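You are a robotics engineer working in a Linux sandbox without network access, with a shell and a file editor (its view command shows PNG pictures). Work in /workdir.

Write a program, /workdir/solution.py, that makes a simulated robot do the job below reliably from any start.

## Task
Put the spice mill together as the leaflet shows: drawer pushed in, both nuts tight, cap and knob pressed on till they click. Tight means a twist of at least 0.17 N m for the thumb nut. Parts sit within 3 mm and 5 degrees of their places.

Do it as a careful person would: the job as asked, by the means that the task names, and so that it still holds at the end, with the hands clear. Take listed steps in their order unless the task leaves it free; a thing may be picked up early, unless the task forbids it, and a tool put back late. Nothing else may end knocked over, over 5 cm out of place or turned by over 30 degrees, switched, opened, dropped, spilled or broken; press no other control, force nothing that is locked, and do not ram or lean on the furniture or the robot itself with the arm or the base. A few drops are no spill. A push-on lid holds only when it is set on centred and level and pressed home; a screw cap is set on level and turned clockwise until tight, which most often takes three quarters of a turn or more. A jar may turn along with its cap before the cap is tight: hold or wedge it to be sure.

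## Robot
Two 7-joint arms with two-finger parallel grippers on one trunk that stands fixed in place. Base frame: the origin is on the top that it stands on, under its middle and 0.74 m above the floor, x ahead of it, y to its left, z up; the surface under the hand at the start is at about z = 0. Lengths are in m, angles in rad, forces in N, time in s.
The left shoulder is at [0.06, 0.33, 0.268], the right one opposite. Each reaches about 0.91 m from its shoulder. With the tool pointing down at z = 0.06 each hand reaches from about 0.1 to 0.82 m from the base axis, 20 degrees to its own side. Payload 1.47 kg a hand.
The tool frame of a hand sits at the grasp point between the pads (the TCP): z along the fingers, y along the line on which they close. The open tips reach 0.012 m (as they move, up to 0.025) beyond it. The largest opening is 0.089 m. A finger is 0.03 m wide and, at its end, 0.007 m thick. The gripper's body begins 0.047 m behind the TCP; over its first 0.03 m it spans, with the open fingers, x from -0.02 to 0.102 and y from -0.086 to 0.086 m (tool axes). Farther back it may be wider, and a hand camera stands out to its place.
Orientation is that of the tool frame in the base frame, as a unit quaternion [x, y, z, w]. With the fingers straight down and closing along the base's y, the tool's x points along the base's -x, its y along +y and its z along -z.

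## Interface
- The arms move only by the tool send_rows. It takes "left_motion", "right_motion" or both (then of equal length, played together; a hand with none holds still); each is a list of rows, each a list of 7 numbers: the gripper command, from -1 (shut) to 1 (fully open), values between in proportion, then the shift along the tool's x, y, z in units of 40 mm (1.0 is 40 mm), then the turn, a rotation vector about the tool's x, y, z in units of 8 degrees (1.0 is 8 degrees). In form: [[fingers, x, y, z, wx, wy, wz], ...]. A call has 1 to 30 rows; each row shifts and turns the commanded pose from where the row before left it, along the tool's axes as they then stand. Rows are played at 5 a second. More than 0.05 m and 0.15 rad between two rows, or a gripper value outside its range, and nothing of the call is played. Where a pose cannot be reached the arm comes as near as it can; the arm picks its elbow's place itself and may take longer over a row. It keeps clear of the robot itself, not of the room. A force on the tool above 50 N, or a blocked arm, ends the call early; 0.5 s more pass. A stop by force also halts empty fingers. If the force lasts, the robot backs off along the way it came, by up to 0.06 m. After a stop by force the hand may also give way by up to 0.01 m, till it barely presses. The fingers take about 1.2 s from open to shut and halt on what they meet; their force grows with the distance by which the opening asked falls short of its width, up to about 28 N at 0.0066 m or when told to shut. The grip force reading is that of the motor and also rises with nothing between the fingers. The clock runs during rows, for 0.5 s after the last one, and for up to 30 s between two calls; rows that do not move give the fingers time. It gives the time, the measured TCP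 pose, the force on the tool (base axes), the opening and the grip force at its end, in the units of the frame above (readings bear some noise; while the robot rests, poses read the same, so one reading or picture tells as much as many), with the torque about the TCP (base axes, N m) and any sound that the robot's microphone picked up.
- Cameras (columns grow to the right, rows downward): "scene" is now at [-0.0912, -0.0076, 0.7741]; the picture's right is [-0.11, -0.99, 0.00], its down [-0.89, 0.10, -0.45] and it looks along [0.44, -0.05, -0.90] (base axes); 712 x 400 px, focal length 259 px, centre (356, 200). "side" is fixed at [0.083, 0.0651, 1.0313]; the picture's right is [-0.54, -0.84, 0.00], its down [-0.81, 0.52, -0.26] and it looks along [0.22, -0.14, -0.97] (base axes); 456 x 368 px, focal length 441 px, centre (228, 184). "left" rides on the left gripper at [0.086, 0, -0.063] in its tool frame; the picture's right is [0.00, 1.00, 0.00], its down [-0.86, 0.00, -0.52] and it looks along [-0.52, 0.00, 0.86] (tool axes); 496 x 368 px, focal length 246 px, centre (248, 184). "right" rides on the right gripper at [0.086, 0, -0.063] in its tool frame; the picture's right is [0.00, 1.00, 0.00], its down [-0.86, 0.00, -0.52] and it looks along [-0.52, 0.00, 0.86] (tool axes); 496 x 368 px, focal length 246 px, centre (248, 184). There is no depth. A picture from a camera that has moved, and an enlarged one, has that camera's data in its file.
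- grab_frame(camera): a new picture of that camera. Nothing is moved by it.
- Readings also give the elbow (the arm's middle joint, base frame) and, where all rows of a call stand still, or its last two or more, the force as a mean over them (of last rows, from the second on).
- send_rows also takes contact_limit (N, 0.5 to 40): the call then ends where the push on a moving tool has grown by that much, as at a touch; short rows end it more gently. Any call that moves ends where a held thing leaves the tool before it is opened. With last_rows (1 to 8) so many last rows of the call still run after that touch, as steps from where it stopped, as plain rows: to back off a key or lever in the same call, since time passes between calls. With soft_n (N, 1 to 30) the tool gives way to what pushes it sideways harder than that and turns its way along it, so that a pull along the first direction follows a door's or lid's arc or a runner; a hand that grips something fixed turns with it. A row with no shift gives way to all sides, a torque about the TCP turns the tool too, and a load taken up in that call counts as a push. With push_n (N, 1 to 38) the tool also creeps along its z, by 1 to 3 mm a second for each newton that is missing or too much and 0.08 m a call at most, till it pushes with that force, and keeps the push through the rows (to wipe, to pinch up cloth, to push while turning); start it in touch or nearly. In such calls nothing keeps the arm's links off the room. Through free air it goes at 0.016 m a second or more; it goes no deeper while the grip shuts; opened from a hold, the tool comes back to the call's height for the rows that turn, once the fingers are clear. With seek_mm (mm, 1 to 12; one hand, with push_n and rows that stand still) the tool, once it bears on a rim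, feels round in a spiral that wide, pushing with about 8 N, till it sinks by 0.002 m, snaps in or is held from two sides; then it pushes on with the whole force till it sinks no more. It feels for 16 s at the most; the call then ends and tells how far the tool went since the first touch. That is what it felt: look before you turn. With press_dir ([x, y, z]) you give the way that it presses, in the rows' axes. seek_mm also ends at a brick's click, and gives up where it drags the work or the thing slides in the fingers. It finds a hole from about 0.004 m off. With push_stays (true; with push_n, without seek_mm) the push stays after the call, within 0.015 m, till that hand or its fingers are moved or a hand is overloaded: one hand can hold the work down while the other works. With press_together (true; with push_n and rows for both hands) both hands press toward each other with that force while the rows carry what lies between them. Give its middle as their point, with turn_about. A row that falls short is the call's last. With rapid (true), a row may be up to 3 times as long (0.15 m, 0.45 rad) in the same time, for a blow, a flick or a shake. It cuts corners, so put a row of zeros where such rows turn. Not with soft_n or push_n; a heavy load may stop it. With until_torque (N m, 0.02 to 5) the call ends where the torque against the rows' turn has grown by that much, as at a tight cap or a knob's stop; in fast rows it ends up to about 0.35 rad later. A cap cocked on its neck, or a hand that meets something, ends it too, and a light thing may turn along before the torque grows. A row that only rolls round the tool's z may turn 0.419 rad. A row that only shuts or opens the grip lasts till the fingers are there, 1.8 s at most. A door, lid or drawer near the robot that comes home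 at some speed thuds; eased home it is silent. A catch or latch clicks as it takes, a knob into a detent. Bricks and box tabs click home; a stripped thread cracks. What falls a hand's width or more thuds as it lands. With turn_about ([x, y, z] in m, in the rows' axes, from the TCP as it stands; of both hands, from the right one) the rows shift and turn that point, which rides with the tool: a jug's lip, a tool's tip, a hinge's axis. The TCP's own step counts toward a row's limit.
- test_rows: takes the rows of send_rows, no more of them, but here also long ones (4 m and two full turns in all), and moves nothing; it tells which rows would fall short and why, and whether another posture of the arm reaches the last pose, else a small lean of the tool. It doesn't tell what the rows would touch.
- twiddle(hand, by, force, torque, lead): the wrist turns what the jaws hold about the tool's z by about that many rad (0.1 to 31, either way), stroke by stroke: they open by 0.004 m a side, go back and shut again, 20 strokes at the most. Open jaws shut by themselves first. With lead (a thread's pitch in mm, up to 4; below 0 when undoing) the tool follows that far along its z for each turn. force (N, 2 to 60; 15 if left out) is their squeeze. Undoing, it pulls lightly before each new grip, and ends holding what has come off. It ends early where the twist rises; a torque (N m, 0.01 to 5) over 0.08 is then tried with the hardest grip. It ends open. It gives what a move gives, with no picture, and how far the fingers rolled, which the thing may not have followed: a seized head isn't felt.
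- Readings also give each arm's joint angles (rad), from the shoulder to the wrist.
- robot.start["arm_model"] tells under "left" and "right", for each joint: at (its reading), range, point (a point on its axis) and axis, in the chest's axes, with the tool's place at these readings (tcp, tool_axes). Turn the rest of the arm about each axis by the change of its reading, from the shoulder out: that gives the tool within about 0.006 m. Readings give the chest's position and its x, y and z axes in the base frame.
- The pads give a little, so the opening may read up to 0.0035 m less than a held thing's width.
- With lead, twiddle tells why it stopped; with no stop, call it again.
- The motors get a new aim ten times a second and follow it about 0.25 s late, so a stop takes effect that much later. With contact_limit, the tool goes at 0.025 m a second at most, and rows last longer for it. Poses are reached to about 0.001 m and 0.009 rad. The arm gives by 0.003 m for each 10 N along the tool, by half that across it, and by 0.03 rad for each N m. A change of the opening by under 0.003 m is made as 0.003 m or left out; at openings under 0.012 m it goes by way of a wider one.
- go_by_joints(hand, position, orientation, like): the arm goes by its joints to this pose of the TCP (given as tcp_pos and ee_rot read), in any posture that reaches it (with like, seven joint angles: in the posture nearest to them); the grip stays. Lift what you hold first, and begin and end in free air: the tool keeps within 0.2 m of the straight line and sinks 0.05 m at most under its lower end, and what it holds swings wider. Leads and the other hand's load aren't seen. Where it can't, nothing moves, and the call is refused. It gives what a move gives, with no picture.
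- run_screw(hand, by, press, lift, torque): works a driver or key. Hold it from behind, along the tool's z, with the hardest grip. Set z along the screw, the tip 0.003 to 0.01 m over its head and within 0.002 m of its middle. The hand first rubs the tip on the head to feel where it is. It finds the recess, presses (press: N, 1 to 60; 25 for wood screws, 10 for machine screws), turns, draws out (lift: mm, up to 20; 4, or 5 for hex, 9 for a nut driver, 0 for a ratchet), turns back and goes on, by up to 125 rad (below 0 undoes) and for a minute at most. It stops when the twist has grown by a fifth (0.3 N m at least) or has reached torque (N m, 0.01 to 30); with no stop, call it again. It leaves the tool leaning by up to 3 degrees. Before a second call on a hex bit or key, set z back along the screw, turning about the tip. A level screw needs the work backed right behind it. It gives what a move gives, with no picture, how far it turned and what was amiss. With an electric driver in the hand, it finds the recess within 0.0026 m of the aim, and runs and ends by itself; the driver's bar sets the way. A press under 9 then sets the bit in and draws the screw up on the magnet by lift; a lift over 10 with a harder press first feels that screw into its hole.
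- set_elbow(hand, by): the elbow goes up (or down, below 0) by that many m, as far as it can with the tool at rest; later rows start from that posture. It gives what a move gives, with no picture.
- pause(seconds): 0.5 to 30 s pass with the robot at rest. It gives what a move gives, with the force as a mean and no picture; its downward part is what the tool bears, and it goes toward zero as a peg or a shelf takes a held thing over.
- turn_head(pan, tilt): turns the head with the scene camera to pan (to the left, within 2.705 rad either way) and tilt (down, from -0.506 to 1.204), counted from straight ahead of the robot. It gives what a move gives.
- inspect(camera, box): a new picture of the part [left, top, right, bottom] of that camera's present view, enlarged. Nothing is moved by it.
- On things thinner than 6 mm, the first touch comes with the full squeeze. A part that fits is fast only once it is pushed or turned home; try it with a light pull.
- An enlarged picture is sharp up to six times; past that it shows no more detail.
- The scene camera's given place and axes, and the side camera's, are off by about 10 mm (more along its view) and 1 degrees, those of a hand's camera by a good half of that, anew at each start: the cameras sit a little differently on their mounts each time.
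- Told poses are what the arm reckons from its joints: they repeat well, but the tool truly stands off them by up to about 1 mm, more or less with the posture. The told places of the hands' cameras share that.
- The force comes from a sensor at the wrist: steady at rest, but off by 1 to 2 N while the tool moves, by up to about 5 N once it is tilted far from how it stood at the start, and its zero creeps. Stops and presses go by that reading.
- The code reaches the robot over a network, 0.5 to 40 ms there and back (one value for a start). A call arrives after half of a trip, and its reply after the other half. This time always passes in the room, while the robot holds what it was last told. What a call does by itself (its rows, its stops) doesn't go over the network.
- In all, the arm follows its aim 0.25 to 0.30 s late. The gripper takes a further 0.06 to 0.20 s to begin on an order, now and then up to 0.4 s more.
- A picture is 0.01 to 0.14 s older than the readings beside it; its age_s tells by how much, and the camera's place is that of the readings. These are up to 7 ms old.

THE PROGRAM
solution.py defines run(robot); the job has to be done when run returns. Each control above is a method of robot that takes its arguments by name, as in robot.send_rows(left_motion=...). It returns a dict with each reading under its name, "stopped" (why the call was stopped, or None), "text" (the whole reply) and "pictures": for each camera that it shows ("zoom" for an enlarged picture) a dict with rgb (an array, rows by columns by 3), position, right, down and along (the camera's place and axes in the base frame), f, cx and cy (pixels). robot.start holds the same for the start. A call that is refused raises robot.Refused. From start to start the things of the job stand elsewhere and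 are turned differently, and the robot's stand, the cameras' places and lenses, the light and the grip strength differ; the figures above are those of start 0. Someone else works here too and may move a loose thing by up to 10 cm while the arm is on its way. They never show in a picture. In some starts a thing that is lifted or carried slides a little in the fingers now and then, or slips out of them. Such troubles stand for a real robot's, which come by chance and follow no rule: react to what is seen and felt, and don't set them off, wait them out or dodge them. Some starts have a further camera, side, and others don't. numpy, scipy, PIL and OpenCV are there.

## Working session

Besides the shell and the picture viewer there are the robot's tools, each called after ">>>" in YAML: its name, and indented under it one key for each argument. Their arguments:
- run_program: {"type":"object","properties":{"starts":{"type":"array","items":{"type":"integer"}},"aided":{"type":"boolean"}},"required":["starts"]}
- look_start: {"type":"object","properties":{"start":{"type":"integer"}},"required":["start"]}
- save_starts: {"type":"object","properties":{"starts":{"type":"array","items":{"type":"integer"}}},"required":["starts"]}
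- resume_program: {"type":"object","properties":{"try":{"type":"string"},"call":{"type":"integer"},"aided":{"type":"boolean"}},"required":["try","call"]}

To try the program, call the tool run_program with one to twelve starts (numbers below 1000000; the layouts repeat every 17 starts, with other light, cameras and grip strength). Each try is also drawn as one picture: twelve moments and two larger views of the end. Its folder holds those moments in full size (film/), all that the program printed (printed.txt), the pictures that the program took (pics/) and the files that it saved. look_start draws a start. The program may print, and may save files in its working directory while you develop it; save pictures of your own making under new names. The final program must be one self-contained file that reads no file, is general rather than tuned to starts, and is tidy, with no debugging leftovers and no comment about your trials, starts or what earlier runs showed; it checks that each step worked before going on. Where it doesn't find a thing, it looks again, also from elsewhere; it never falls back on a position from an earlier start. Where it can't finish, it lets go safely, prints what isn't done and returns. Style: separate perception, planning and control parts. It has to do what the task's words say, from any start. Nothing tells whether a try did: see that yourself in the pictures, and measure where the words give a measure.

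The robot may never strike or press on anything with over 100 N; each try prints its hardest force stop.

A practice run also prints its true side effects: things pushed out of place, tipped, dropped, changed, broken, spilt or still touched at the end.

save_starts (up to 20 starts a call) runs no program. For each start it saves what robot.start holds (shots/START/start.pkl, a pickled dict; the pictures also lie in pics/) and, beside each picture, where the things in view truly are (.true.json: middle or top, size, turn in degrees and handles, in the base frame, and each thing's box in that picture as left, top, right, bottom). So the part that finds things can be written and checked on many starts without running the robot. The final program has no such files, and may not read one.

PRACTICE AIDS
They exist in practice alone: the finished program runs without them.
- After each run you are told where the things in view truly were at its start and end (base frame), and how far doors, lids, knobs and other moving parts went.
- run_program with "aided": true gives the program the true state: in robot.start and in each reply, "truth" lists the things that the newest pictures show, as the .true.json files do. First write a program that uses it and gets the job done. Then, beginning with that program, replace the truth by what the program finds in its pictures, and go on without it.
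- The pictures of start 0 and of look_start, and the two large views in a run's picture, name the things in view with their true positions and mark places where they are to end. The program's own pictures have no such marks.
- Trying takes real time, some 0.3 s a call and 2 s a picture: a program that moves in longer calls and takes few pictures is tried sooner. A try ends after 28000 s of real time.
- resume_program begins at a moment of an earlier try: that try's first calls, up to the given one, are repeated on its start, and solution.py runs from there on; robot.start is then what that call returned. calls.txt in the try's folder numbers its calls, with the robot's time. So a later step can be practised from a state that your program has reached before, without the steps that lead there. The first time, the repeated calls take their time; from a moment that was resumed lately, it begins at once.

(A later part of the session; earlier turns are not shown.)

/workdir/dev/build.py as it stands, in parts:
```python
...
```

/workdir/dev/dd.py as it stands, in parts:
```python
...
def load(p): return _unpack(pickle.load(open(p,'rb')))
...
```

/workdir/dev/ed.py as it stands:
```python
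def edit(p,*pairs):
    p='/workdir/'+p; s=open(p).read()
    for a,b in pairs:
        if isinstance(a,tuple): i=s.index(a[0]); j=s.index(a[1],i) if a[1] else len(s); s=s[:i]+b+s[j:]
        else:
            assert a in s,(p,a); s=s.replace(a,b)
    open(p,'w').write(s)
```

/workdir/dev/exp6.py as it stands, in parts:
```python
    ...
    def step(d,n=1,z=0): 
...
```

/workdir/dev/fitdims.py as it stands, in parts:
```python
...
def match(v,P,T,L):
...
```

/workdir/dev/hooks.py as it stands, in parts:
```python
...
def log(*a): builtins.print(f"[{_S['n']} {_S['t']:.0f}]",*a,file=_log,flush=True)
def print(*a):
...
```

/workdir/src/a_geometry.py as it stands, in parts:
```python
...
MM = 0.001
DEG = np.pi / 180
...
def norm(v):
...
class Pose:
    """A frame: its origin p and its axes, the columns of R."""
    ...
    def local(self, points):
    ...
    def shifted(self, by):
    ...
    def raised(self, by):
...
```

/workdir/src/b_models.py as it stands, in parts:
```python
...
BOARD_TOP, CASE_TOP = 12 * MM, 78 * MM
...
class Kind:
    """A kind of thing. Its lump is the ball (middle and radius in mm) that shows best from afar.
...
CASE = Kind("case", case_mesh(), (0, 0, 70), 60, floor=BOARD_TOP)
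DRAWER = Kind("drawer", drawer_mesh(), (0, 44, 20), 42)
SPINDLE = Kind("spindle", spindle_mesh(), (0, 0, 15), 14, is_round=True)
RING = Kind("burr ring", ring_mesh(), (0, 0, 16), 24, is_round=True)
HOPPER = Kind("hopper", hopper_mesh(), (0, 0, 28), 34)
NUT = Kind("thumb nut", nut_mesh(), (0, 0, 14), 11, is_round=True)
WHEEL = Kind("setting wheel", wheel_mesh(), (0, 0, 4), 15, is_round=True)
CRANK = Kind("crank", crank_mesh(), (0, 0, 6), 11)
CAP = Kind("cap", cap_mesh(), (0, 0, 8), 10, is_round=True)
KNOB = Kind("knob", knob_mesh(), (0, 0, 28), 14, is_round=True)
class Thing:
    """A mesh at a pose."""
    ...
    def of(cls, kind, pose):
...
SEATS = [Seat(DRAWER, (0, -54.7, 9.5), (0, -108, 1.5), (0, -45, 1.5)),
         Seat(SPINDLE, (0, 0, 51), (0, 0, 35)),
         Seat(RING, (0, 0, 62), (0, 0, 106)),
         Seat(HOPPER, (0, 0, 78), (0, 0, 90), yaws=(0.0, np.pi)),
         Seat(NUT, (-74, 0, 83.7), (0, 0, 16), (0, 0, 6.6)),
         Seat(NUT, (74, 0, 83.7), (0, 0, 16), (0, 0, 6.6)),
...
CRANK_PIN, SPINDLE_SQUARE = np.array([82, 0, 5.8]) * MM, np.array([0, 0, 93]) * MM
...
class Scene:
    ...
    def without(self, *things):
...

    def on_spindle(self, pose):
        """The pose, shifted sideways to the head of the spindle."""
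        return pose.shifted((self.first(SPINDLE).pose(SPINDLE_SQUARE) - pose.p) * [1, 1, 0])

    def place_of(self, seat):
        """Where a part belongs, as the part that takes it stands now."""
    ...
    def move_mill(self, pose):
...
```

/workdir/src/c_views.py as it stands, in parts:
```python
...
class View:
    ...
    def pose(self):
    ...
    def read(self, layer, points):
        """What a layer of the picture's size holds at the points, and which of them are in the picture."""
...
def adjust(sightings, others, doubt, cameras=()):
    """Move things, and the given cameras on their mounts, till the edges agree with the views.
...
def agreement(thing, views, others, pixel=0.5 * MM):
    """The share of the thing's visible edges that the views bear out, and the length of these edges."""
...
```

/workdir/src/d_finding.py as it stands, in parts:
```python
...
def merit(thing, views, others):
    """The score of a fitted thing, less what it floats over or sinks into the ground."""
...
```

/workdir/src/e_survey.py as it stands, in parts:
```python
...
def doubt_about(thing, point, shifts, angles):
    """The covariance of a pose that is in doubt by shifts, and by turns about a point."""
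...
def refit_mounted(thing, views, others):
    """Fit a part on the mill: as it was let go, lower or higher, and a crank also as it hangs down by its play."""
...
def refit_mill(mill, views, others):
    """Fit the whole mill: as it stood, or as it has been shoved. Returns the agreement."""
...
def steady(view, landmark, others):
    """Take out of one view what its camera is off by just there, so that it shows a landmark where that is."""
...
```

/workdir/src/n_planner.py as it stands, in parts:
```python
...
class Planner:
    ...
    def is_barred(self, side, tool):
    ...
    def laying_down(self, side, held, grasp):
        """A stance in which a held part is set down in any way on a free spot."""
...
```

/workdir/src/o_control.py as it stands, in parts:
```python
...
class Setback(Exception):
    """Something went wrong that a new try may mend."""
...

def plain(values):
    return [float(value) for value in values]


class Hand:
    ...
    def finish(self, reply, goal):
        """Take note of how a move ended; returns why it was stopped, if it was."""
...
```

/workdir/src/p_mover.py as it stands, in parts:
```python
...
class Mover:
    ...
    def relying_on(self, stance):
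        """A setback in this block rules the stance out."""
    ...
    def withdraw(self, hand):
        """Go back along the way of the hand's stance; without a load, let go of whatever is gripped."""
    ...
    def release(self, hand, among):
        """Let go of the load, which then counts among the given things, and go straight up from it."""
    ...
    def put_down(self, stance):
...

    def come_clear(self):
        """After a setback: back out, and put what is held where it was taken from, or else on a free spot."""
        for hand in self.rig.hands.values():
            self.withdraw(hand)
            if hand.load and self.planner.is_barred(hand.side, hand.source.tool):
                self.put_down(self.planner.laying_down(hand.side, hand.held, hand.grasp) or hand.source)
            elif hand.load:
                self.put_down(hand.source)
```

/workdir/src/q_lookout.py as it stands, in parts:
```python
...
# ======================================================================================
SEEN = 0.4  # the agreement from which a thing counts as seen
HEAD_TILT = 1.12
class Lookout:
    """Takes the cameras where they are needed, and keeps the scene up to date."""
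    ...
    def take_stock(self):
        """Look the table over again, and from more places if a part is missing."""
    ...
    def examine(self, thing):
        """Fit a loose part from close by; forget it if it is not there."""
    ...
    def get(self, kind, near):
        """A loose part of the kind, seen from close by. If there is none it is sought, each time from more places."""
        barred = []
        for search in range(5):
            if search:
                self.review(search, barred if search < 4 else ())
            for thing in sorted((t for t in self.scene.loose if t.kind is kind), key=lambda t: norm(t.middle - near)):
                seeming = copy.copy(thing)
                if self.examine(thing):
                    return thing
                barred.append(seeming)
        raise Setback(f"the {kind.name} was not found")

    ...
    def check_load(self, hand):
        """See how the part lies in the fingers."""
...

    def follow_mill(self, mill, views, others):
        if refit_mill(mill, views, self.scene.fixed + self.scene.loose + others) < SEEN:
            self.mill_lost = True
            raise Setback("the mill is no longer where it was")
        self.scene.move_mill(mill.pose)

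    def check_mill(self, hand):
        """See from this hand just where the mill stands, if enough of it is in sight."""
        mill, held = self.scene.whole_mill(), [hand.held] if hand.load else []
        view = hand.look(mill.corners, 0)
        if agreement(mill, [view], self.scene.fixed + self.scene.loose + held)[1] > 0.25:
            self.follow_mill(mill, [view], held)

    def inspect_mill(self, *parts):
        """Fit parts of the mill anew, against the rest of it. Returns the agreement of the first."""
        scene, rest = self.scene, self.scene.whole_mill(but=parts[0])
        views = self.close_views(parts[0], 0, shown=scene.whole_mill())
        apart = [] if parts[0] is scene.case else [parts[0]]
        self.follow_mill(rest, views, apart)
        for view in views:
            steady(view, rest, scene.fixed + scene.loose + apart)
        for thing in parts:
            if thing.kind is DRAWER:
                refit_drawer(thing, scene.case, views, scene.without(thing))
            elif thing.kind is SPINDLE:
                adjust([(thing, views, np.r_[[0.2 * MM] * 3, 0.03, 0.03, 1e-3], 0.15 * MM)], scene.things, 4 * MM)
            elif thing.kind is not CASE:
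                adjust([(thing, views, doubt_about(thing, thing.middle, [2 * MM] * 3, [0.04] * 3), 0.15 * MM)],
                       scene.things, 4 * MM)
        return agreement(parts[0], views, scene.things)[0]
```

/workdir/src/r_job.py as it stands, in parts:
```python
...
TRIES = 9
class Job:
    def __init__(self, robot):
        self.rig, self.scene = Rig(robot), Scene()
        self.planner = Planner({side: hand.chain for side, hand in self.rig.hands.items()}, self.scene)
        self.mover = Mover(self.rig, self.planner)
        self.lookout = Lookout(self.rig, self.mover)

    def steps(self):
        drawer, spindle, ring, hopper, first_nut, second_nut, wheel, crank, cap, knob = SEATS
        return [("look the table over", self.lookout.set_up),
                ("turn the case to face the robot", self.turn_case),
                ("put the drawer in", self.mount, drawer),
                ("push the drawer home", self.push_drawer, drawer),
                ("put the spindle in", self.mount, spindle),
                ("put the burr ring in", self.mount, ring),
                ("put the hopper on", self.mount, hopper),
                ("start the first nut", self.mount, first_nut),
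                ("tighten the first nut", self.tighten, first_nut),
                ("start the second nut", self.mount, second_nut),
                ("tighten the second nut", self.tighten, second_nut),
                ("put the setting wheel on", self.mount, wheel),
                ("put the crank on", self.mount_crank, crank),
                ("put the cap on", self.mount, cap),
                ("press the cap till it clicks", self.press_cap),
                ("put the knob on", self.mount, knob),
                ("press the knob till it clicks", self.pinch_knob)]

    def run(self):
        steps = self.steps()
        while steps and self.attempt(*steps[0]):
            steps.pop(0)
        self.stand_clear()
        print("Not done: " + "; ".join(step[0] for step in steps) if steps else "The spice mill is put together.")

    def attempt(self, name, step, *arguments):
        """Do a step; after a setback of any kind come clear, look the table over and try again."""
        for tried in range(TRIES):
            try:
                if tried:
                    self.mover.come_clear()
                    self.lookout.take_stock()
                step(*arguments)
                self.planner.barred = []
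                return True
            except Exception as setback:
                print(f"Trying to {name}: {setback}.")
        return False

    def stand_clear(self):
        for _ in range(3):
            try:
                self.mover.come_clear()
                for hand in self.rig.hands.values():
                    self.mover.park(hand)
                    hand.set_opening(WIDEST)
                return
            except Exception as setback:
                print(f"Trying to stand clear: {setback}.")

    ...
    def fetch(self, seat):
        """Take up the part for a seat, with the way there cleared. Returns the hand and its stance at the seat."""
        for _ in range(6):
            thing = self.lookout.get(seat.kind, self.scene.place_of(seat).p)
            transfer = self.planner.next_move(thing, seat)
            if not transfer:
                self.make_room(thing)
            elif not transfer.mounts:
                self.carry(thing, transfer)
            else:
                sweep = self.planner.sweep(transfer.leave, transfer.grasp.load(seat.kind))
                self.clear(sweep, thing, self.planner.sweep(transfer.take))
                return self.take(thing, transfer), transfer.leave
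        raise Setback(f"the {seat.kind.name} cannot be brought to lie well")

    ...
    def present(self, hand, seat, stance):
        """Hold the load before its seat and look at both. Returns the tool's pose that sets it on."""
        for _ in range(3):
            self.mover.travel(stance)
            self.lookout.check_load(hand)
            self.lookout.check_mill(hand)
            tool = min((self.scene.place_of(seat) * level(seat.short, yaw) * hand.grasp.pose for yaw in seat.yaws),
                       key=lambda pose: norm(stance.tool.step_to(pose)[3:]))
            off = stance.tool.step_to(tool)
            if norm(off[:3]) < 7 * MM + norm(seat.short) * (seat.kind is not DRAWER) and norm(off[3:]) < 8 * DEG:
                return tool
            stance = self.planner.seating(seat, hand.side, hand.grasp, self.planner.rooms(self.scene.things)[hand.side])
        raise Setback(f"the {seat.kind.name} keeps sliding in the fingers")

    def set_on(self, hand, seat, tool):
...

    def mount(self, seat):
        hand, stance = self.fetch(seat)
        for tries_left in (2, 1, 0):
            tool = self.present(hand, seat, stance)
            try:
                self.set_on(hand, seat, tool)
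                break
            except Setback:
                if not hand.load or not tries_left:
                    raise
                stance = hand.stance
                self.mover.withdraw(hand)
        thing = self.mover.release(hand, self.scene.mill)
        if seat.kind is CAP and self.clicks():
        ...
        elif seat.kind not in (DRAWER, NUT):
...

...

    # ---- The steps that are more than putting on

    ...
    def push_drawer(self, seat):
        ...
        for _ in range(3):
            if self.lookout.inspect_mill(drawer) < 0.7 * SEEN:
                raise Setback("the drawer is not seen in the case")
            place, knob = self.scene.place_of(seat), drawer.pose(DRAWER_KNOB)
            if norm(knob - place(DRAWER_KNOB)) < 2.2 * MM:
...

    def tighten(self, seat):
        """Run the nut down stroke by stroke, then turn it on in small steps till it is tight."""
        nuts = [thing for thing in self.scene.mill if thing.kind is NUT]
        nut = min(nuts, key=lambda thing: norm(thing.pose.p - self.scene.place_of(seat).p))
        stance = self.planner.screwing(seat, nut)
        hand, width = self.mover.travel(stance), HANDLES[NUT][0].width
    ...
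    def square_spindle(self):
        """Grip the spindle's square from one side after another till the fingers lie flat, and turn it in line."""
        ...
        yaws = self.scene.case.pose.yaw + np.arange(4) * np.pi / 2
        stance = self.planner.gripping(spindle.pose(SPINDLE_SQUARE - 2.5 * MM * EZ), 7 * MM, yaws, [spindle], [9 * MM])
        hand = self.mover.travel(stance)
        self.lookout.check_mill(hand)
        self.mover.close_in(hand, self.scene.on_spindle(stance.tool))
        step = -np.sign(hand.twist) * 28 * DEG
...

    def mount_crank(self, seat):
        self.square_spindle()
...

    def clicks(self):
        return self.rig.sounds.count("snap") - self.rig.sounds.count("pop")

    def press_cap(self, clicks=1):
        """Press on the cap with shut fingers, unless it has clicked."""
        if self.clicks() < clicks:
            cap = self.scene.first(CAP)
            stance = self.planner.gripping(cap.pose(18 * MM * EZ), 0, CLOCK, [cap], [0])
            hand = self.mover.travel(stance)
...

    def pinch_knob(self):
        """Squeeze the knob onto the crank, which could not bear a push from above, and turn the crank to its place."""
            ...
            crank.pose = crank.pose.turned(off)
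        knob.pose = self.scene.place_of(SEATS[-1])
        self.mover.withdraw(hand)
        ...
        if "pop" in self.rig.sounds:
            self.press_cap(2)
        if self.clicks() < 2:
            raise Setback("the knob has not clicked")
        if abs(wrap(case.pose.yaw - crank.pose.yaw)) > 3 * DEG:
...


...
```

```bash
cd /workdir && cat > dev/ghosts.py <<'EOF'
"""agreement of parts fitted at their still empty seats"""
exec(open('/workdir/dev/dd.py').read())
import re
cv2.setNumThreads(1)
NEXT={'drawer':1,'spindle':2,'burr ring':3,'thumb nut':6,'setting wheel':7,'crank':9}
for run in sys.argv[1:]:
    seen=set(); kinds=set()
    for line in open(f'/workdir/runs/{run}/log.txt'):
        m=re.match(r'\[(\d+) \d+\]\s+inspect ([a-z ]+) ([\d.]+) case-frame',line)
        if not m or m[1] in seen: continue
        seen.add(m[1])
        if m[2] not in NEXT or m[2] in kinds: continue
        kinds.add(m[2])
        mill,views,others=load(f'/workdir/runs/{run}/d{int(m[1]):04d}_mill.pkl')
        mill.kind=Kind('mill',mill.mesh,CASE.lump/MM,CASE.radius/MM,floor=CASE.floor); mill.mesh.samples=1200
        refit_mill(mill,views,others)
        for v in views: steady(v,mill,others)
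        real=others[-1]; oth=others+[mill]
        if m[2]!='drawer':
            refit_mounted(real,views,others[:-1]+[mill]); print(run[-7:],'REAL',m[2].split()[-1],f'{agreement(real,views,oth)[0]:.2f} {merit(real,views,others[:-1]+[mill])+0:.0f}')
        for k in [NEXT[m[2]]]+[8]*(m[2]=='crank'):
            seat=SEATS[k]; th=Thing.of(seat.kind,real.pose*Pose(CRANK_PIN) if k==9 else mill.pose*Pose(seat.place)); p=th.pose
            refit_mounted(th,views,oth); a=agreement(th,views,oth)
            print(run[-7:],'GHOST',seat.kind.name.split()[-1],f'{a[0]:.2f}',p.local(th.pose.p)*1000,f'{th.pose.tilt/DEG:.0f}',flush=True)
EOF
ls runs | grep -E "^(053)" | xargs -P 2 -n 6 python3 dev/ghosts.py > /tmp/o.txt; awk '{k=$2" "$3; v[k]=v[k]" "$4} END{for(k in v) print k, v[k]}' /tmp/o.txt | sort; awk '$2=="GHOST" && $4>0.42' /tmp/o.txt
```

```text
GHOST cap  0.49 0.46 0.49 0.41 0.43 0.43 0.39 0.42 0.45 0.42 0.33
GHOST crank  0.37 0.33 0.34 0.28 0.26 0.31 0.33 0.30 0.29 0.29 0.32
GHOST hopper  0.21 0.25 0.22 0.25 0.20 0.27 0.24 0.23 0.23 0.24 0.25
GHOST knob  0.36 0.28 0.33 0.36 0.32 0.33 0.29 0.31 0.32 0.29 0.41
GHOST ring  0.20 0.23 0.24 0.27 0.27 0.26 0.26 0.30 0.30 0.24 0.25
GHOST spindle  0.37 0.38 0.41 0.35 0.36 0.36 0.38 0.34 0.39 0.39 0.28
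GHOST wheel  0.47 0.45 0.42 0.44 0.44 0.40 0.47 0.42 0.48 0.45 0.47
REAL crank  0.85 0.80 0.87 0.87 0.82 0.75 0.89 0.84 0.80 0.77 0.71
REAL nut  0.83 0.86 0.80 0.85 0.79 0.85 0.85 0.87 0.78 0.86 0.85
REAL ring  0.77 0.85 0.76 0.84 0.85 0.84 0.88 0.80 0.83 0.83 0.84
REAL spindle  0.70 0.79 0.73 0.77 0.79 0.82 0.82 0.77 0.76 0.76 0.76
REAL wheel  0.80 0.74 0.80 0.77 0.69 0.79 0.81 0.78 0.72 0.71 0.68
start58 GHOST wheel 0.47 [-0.3 -0.9 -4.4] 0
start51 GHOST wheel 0.45 [-0.9 -1.  -3.5] 0
start58 GHOST cap 0.49 [-1.5 -0.8 -8.4] 0
start51 GHOST cap 0.46 [-0.1  0.5 -9. ] 1
start52 GHOST wheel 0.44 [-0.1  0.2 -7. ] 0
start59 GHOST cap 0.49 [-0.3  0.  -7.8] 0
start54 GHOST wheel 0.44 [ 0.1 -0.5 -1. ] 1
start60 GHOST cap 0.43 [ 0.9 -0.4 -0.6] 0
start54 GHOST cap 0.43 [ 1.9  0.5 -0.5] 0
start61 GHOST wheel 0.47 [-0.2 -0.8 -3.4] 1
start62 GHOST wheel 0.48 [-0.2  1.2 -7.3] 1
start56 GHOST wheel 0.45 [ 0.3  0.8 -0.4] 1
start62 GHOST cap 0.45 [ 1.1  1.1 -0.6] 0
start66 GHOST wheel 0.47 [ 0.5 -1.3 10. ] 1
```

```bash
cd /workdir && cat > /tmp/e.py <<'EOF'
exec(open('/workdir/dev/ed.py').read())
edit('src/o_control.py',
('''def plain(''','''class Missing(Setback):
    """A part is nowhere to be seen."""


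def plain('''))
edit('src/b_models.py',
('''    def on_spindle(''','''    def is_filled(self, seat):
        return len(self.mill) > SEATS.index(seat) + 1

    def on_spindle('''))
edit('src/p_mover.py',
(('    def come_clear',''),'''    def come_clear(self):
        """After a setback: back out, and put what is held where it was taken from, if that was a good place."""
        for hand in self.rig.hands.values():
            self.withdraw(hand)
            if hand.load:
                source = hand.source
                is_bad = self.planner.is_barred(hand.side, source.tool) or source.tool.p[2] > CASE_TOP + 45 * MM
                self.put_down(is_bad and self.planner.laying_down(hand.side, hand.held, hand.grasp) or source)
'''))
edit('src/q_lookout.py',
('''SEEN = 0.4  # the agreement from which a thing counts as seen''','''SEEN, SURE = 0.4, 0.55  # the agreements from which a thing counts as seen: where it is expected, and where it is not'''),
('''        raise Setback(f"the {kind.name} was not found")''','''        raise Missing(f"the {kind.name} was not found")'''),
(('    def follow_mill','    def check_mill'),'''    def follow_mill(self, mill, views, others, least=SEEN):
        share = refit_mill(mill, views, self.scene.fixed + self.scene.loose + others)
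        if share < least:
            self.mill_lost = True
            raise Setback("the mill is no longer where it was")
        if share >= SEEN:
            self.scene.move_mill(mill.pose)

'''),
('''            self.follow_mill(mill, [view], held)''','''            self.follow_mill(mill, [view], held, 0.75 * SEEN)'''),
('''                adjust([(thing, views, doubt_about(thing, thing.middle, [2 * MM] * 3, [0.04] * 3), 0.15 * MM)],
                       scene.things, 4 * MM)
''','''                refit_mounted(thing, views, scene.without(thing))
'''))
edit('src/r_job.py',
('''        self.lookout = Lookout(self.rig, self.mover)
''','''        self.lookout = Lookout(self.rig, self.mover)
        self.in_doubt = None  # the seat at which a part may or may not sit
'''),
(('                ("put the drawer in"','    def run(self)'),'''                ("push the drawer in", self.fit, drawer, self.push_drawer),
                ("put the spindle in", self.fit, spindle),
                ("put the burr ring in", self.fit, ring),
                ("put the hopper on", self.fit, hopper),
                ("screw the first nut tight", self.fit, first_nut, self.tighten),
                ("screw the second nut tight", self.fit, second_nut, self.tighten),
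                ("put the setting wheel on", self.fit, wheel),
                ("put the crank on", self.fit, crank),
                ("press the cap on till it clicks", self.fit, cap, self.press_cap),
                ("press the knob on till it clicks", self.fit, knob, self.pinch_knob)]

'''),
(('        for tried in range(TRIES)','    def stand_clear'),'''        failures = 0
        while failures < TRIES:
            if failures % 3 == 0:
                self.planner.barred = []
            try:
                if failures:
                    self.mover.come_clear()
                    self.lookout.take_stock()
                step(*arguments)
                return True
            except Exception as setback:
                print(f"Trying to {name}: {setback}.")
                failures += 4 if isinstance(setback, Missing) else 1
        return False

'''),
('''            self.lookout.check_load(hand)
            self.lookout.check_mill(hand)
''','''            self.lookout.check_load(hand)
            with self.mover.relying_on(stance):
                self.lookout.check_mill(hand)
'''),
(('    def mount(self','    # ---- The steps that'),'''    def put_on(self, hand, seat, stance):
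        for tries_left in (2, 1, 0):
            tool = self.present(hand, seat, stance)
            try:
                return self.set_on(hand, seat, tool)
            except Setback:
                if not hand.load or not tries_left:
                    raise
                stance = hand.stance
                self.mover.withdraw(hand)

    def mount(self, seat):
        if seat.kind is CRANK:
            self.square_spindle()
        hand, stance = self.fetch(seat)
        try:
            self.put_on(hand, seat, stance)
            thing = self.mover.release(hand, self.scene.mill)
        finally:
            self.in_doubt = None if hand.load or seat.kind in (DRAWER, NUT) else seat
        if seat.kind is CAP and self.clicks():
            thing.pose = self.scene.place_of(seat)
        elif self.in_doubt and not self.verify(seat, SEEN):
            raise Setback(f"the {seat.kind.name} is not seen at its place")
        self.in_doubt = None

    def verify(self, seat, least):
        """Whether the mill's last part is seen at its seat, or ready to be pressed there. If not, it is taken off."""
        thing, short = self.scene.mill[-1], norm(seat.short)
        bearer = SPINDLE if seat.kind in (RING, HOPPER, WHEEL, CRANK) else CRANK if seat.kind in (CAP, KNOB) else None
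        for _ in range(2):
            share = self.lookout.inspect_mill(thing, *[other for other in self.scene.mill if other.kind is bearer])
            off = self.scene.place_of(seat).local(thing.pose.p)
            is_seated = norm(off[:2]) < 3.5 * MM and abs(off[2] - short) < 4.5 * MM and thing.pose.tilt < 7 * DEG
            if share > least and is_seated:
                thing.pose = thing.pose.raised(0 if short else -off[2])
                return True
        self.scene.mill.remove(thing)
        if share > least:
            self.scene.loose.append(thing)
        return False

    def look_again(self, seat):
        """After a setback, see whether a part that was let go or lost sits at its seat after all."""
        scene, place = self.scene, self.scene.place_of(seat)
        if not scene.is_filled(seat):
            scene.loose = [thing for thing in scene.loose if norm(thing.pose.p - place.p) > 15 * MM]
            if not any(self.lookout.examine(thing) for thing in list(scene.loose) if thing.kind is seat.kind):
                scene.mill.append(Thing.of(seat.kind, place.shifted(seat.short)))
        if scene.is_filled(seat):
            self.verify(seat, SURE)
        self.in_doubt = None

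    def fit(self, seat, finish=None):
        """Put a part on, unless an earlier try has got that far, and finish it."""
        if self.in_doubt is seat:
            self.look_again(seat)
        if not self.scene.is_filled(seat):
            self.mount(seat)
        if finish:
            finish(seat)

'''),
('''            if self.lookout.inspect_mill(drawer) < 0.7 * SEEN:
                raise Setback("the drawer is not seen in the case")
''','''            if not any(self.lookout.inspect_mill(drawer) > SEEN for _ in range(2)):
                self.scene.mill.remove(drawer)
                raise Setback("the drawer is not seen in the case")
'''),
('''        nuts = [thing for thing in self.scene.mill if thing.kind is NUT]
        nut = min(nuts, key=lambda thing: norm(thing.pose.p - self.scene.place_of(seat).p))
''','''        nut = self.scene.mill[-1]
'''),
('''[spindle], [9 * MM])
        hand =''','''[spindle], [9 * MM])
        if not stance:
            return
        hand ='''),
(('    def mount_crank','    def clicks'),''),
('''    def press_cap(self, clicks=1):''','''    def press_cap(self, seat, clicks=1):'''),
('''        if self.clicks() < clicks:
            raise Setback("the cap has not clicked")''','''        if self.clicks() < clicks:
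            self.in_doubt = seat
            raise Setback("the cap has not clicked")'''),
('''    def pinch_knob(self):''','''    def pinch_knob(self, seat):'''),
('''self.scene.place_of(SEATS[-1])''','''self.scene.place_of(seat)'''),
('''            self.press_cap(2)
        if self.clicks() < 2:
''','''            self.press_cap(seat, 2)
        if self.clicks() < 2:
            self.in_doubt = seat
'''))
EOF
python3 /tmp/e.py; python3 dev/build.py final; grep -h "inspect drawer" runs/0[45]*/log.txt | awk '{print $5}' | sort | head -8 | tr '\n' ' '; grep -n "CASE_TOP\b.*=" src/*.py | head -3; grep -n "^BOARD_TOP" src/*; grep -h "inspect knob\|inspect cap" runs/0[345]*/log.txt | sed 's/.*case-frame//' | head -70 | awk '{print}' | cut -c1-60 | tail -30
```

```text
2940 lines
0.61 0.62 0.63 0.64 0.65 0.66 0.67 0.68 src/b_models.py:5:BOARD_TOP, CASE_TOP = 12 * MM, 78 * MM
src/b_models.py:5:BOARD_TOP, CASE_TOP = 12 * MM, 78 * MM
 [ 81.3  -1.  144.7] E[0.2 2.7 2.6] tilt 1.1/3
 [ 82.4  -0.7 141.3] E[-0.6 -0.4  0.2] tilt 2.8/2
 [ 82.2   1.6 142.7] E[ 0.3  0.7 -0.2] tilt 2.5/2
 [ 82.1   1.2 141.8] E[ 0.8  0.9 -0.2] tilt 2.2/2
 [ 83.    0.  141.7] E[-0.5  0.1 -0.4] tilt 2.9/3
 [ 81.7   0.4 141.4] E[-1.4 -0.7  0.3] tilt 3.0/2
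 [ 81.9  -0.5 141.8] E[-0.5 -0.1 -0.1] tilt 2.5/2
 [ 81.4   0.1 140.8] E[-0.6  0.2 -1.1] tilt 2.6/2
 [ 81.9  -0.8 141.8] E[ 0.1  0.9 -0.2] tilt 2.9/3
 [ -0.1   0.7 151. ] E[-1.  -0.1 -0.9]
 [ 83.3   0.  141.5] E[ 0.2 -1.1  0.5] tilt 3.4/3
 [ 83.1  -0.4 140.3] E[-0.5 -0.9 -0.7] tilt 3.2/3
 [ 82.6  -1.1 142.2] E[-0.5  0.2  0.1] tilt 2.9/3
 [ 82.5   0.2 141.3] E[-0.1  0.2  0.2] tilt 2.4/2
 [ 84.7   0.9 147. ] E[0.9 0.5 6. ] tilt 1.8/3
 [ 83.7   0.9 140. ] E[-0.1  0.2  0. ] tilt 3.3/4
 [ 82.5  -2.2 141.9] E[ 0.  1. -0.] tilt 2.4/3
 [ 82.2   0.3 141.7] E[ 0.2  0.3 -0.3] tilt 2.1/2
 [ 82.6   1.3 142.4] E[ 0.7 -0.3  0.4] tilt 2.2/3
 [ 82.1   1.3 142.3] E[0.8 0.4 0.4] tilt 2.0/2
 [ 82.7  -0.8 149.9] E[-2.4 -1.1  9. ] tilt 1.0/3
 [ 82.9  -1.  146.9] E[-2.1 -1.1  6. ] tilt 0.7/3
 [ 83.    0.2 141.3] E[ 1.   0.6 -0.7] tilt 3.8/3
 [ 83.3  -0.8 140.5] E[-0.8  0.3 -0.5] tilt 3.2/3
 [ 82.7   0.9 142.2] E[-0.5 -0.6  0.3] tilt 2.0/3
 [ 82.1   0.8 142. ] E[0.6 0.2 0. ] tilt 2.0/2
 [ 82.7  -0.  141.2] E[0.4 0.1 0.1] tilt 3.1/3
 [ 82.6  -0.3 140.3] E[ 0.7  1.6 -0.8] tilt 3.4/3
 [ 81.7   2.5 146.4] E[1.8 2.8 4.3] tilt 1.1/3
 [ 81.9   2.  141.6] E[0.1 1.5 0.5] tilt 2.5/3
```

```bash
cd /workdir && cat > /tmp/e.py <<'EOF'
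exec(open('/workdir/dev/ed.py').read())
edit('src/r_job.py',
('''abs(off[2] - short) < 4.5 * MM and thing.pose.tilt < 7 * DEG''','''-4.5 * MM < off[2] < short + 4.5 * MM'''),
('''            if share > least and is_seated:''','''            if share > least and is_seated and thing.pose.tilt < 7 * DEG:'''))
edit('src/p_mover.py',('CASE_TOP + 45 * MM','CASE_TOP + 50 * MM'))
EOF
python3 /tmp/e.py; python3 dev/build.py final; python3 -m pyflakes solution.py 2>&1 | head; awk 'length>120' solution.py; grep -n "mount_crank\|\.mount(" solution.py dev/hooks.py; python3 dev/build.py tries=6
```

```text
2940 lines
python3.13: No module named pyflakes
solution.py:2797:            self.mount(seat)
3072 lines
```

```bash
cd /workdir && cat > dev/names.py <<'EOF'
import ast,builtins,glob,re,dis,types
src='\n'.join(open(f).read() for f in sorted(glob.glob('/workdir/src/*.py'))); G={}; code=compile(src,'s','exec'); exec(code,G)
attrs=set(); used=set()
def walk(c):
    for i in dis.get_instructions(c):
        if i.opname in('LOAD_GLOBAL','LOAD_NAME'):
            used.add(i.argval)
            if i.opname=='LOAD_GLOBAL' and i.argval not in G and not hasattr(builtins,i.argval): print('undefined',i.argval,c.co_name)
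    for k in c.co_consts:
        if isinstance(k,types.CodeType): walk(k)
walk(code)
print('unused',[k for k in G if k not in used and not k.startswith('__') and k!='run'])
t=ast.parse(src); A={n.attr for n in ast.walk(t) if isinstance(n,ast.Attribute) and isinstance(n.ctx,ast.Load)}
print('unused methods',[f.name for c in t.body if isinstance(c,ast.ClassDef) for f in c.body if isinstance(f,ast.FunctionDef) and f.name not in A and not f.name.startswith('__')])
D={f.name for c in t.body if isinstance(c,ast.ClassDef) for f in c.body if isinstance(f,ast.FunctionDef)}|{n.attr for n in ast.walk(t) if isinstance(n,ast.Attribute) and isinstance(n.ctx,ast.Store)}
print('self attrs undefined',{n.attr for n in ast.walk(t) if isinstance(n,ast.Attribute) and re.search(r'(self|scene|planner|mover|lookout|hand|rig)$',ast.unparse(n.value)) and n.attr not in D})
EOF
python3 dev/names.py
```

```text
unused []
unused methods []
self attrs undefined {'BOUNDS', 'CELL'}
```

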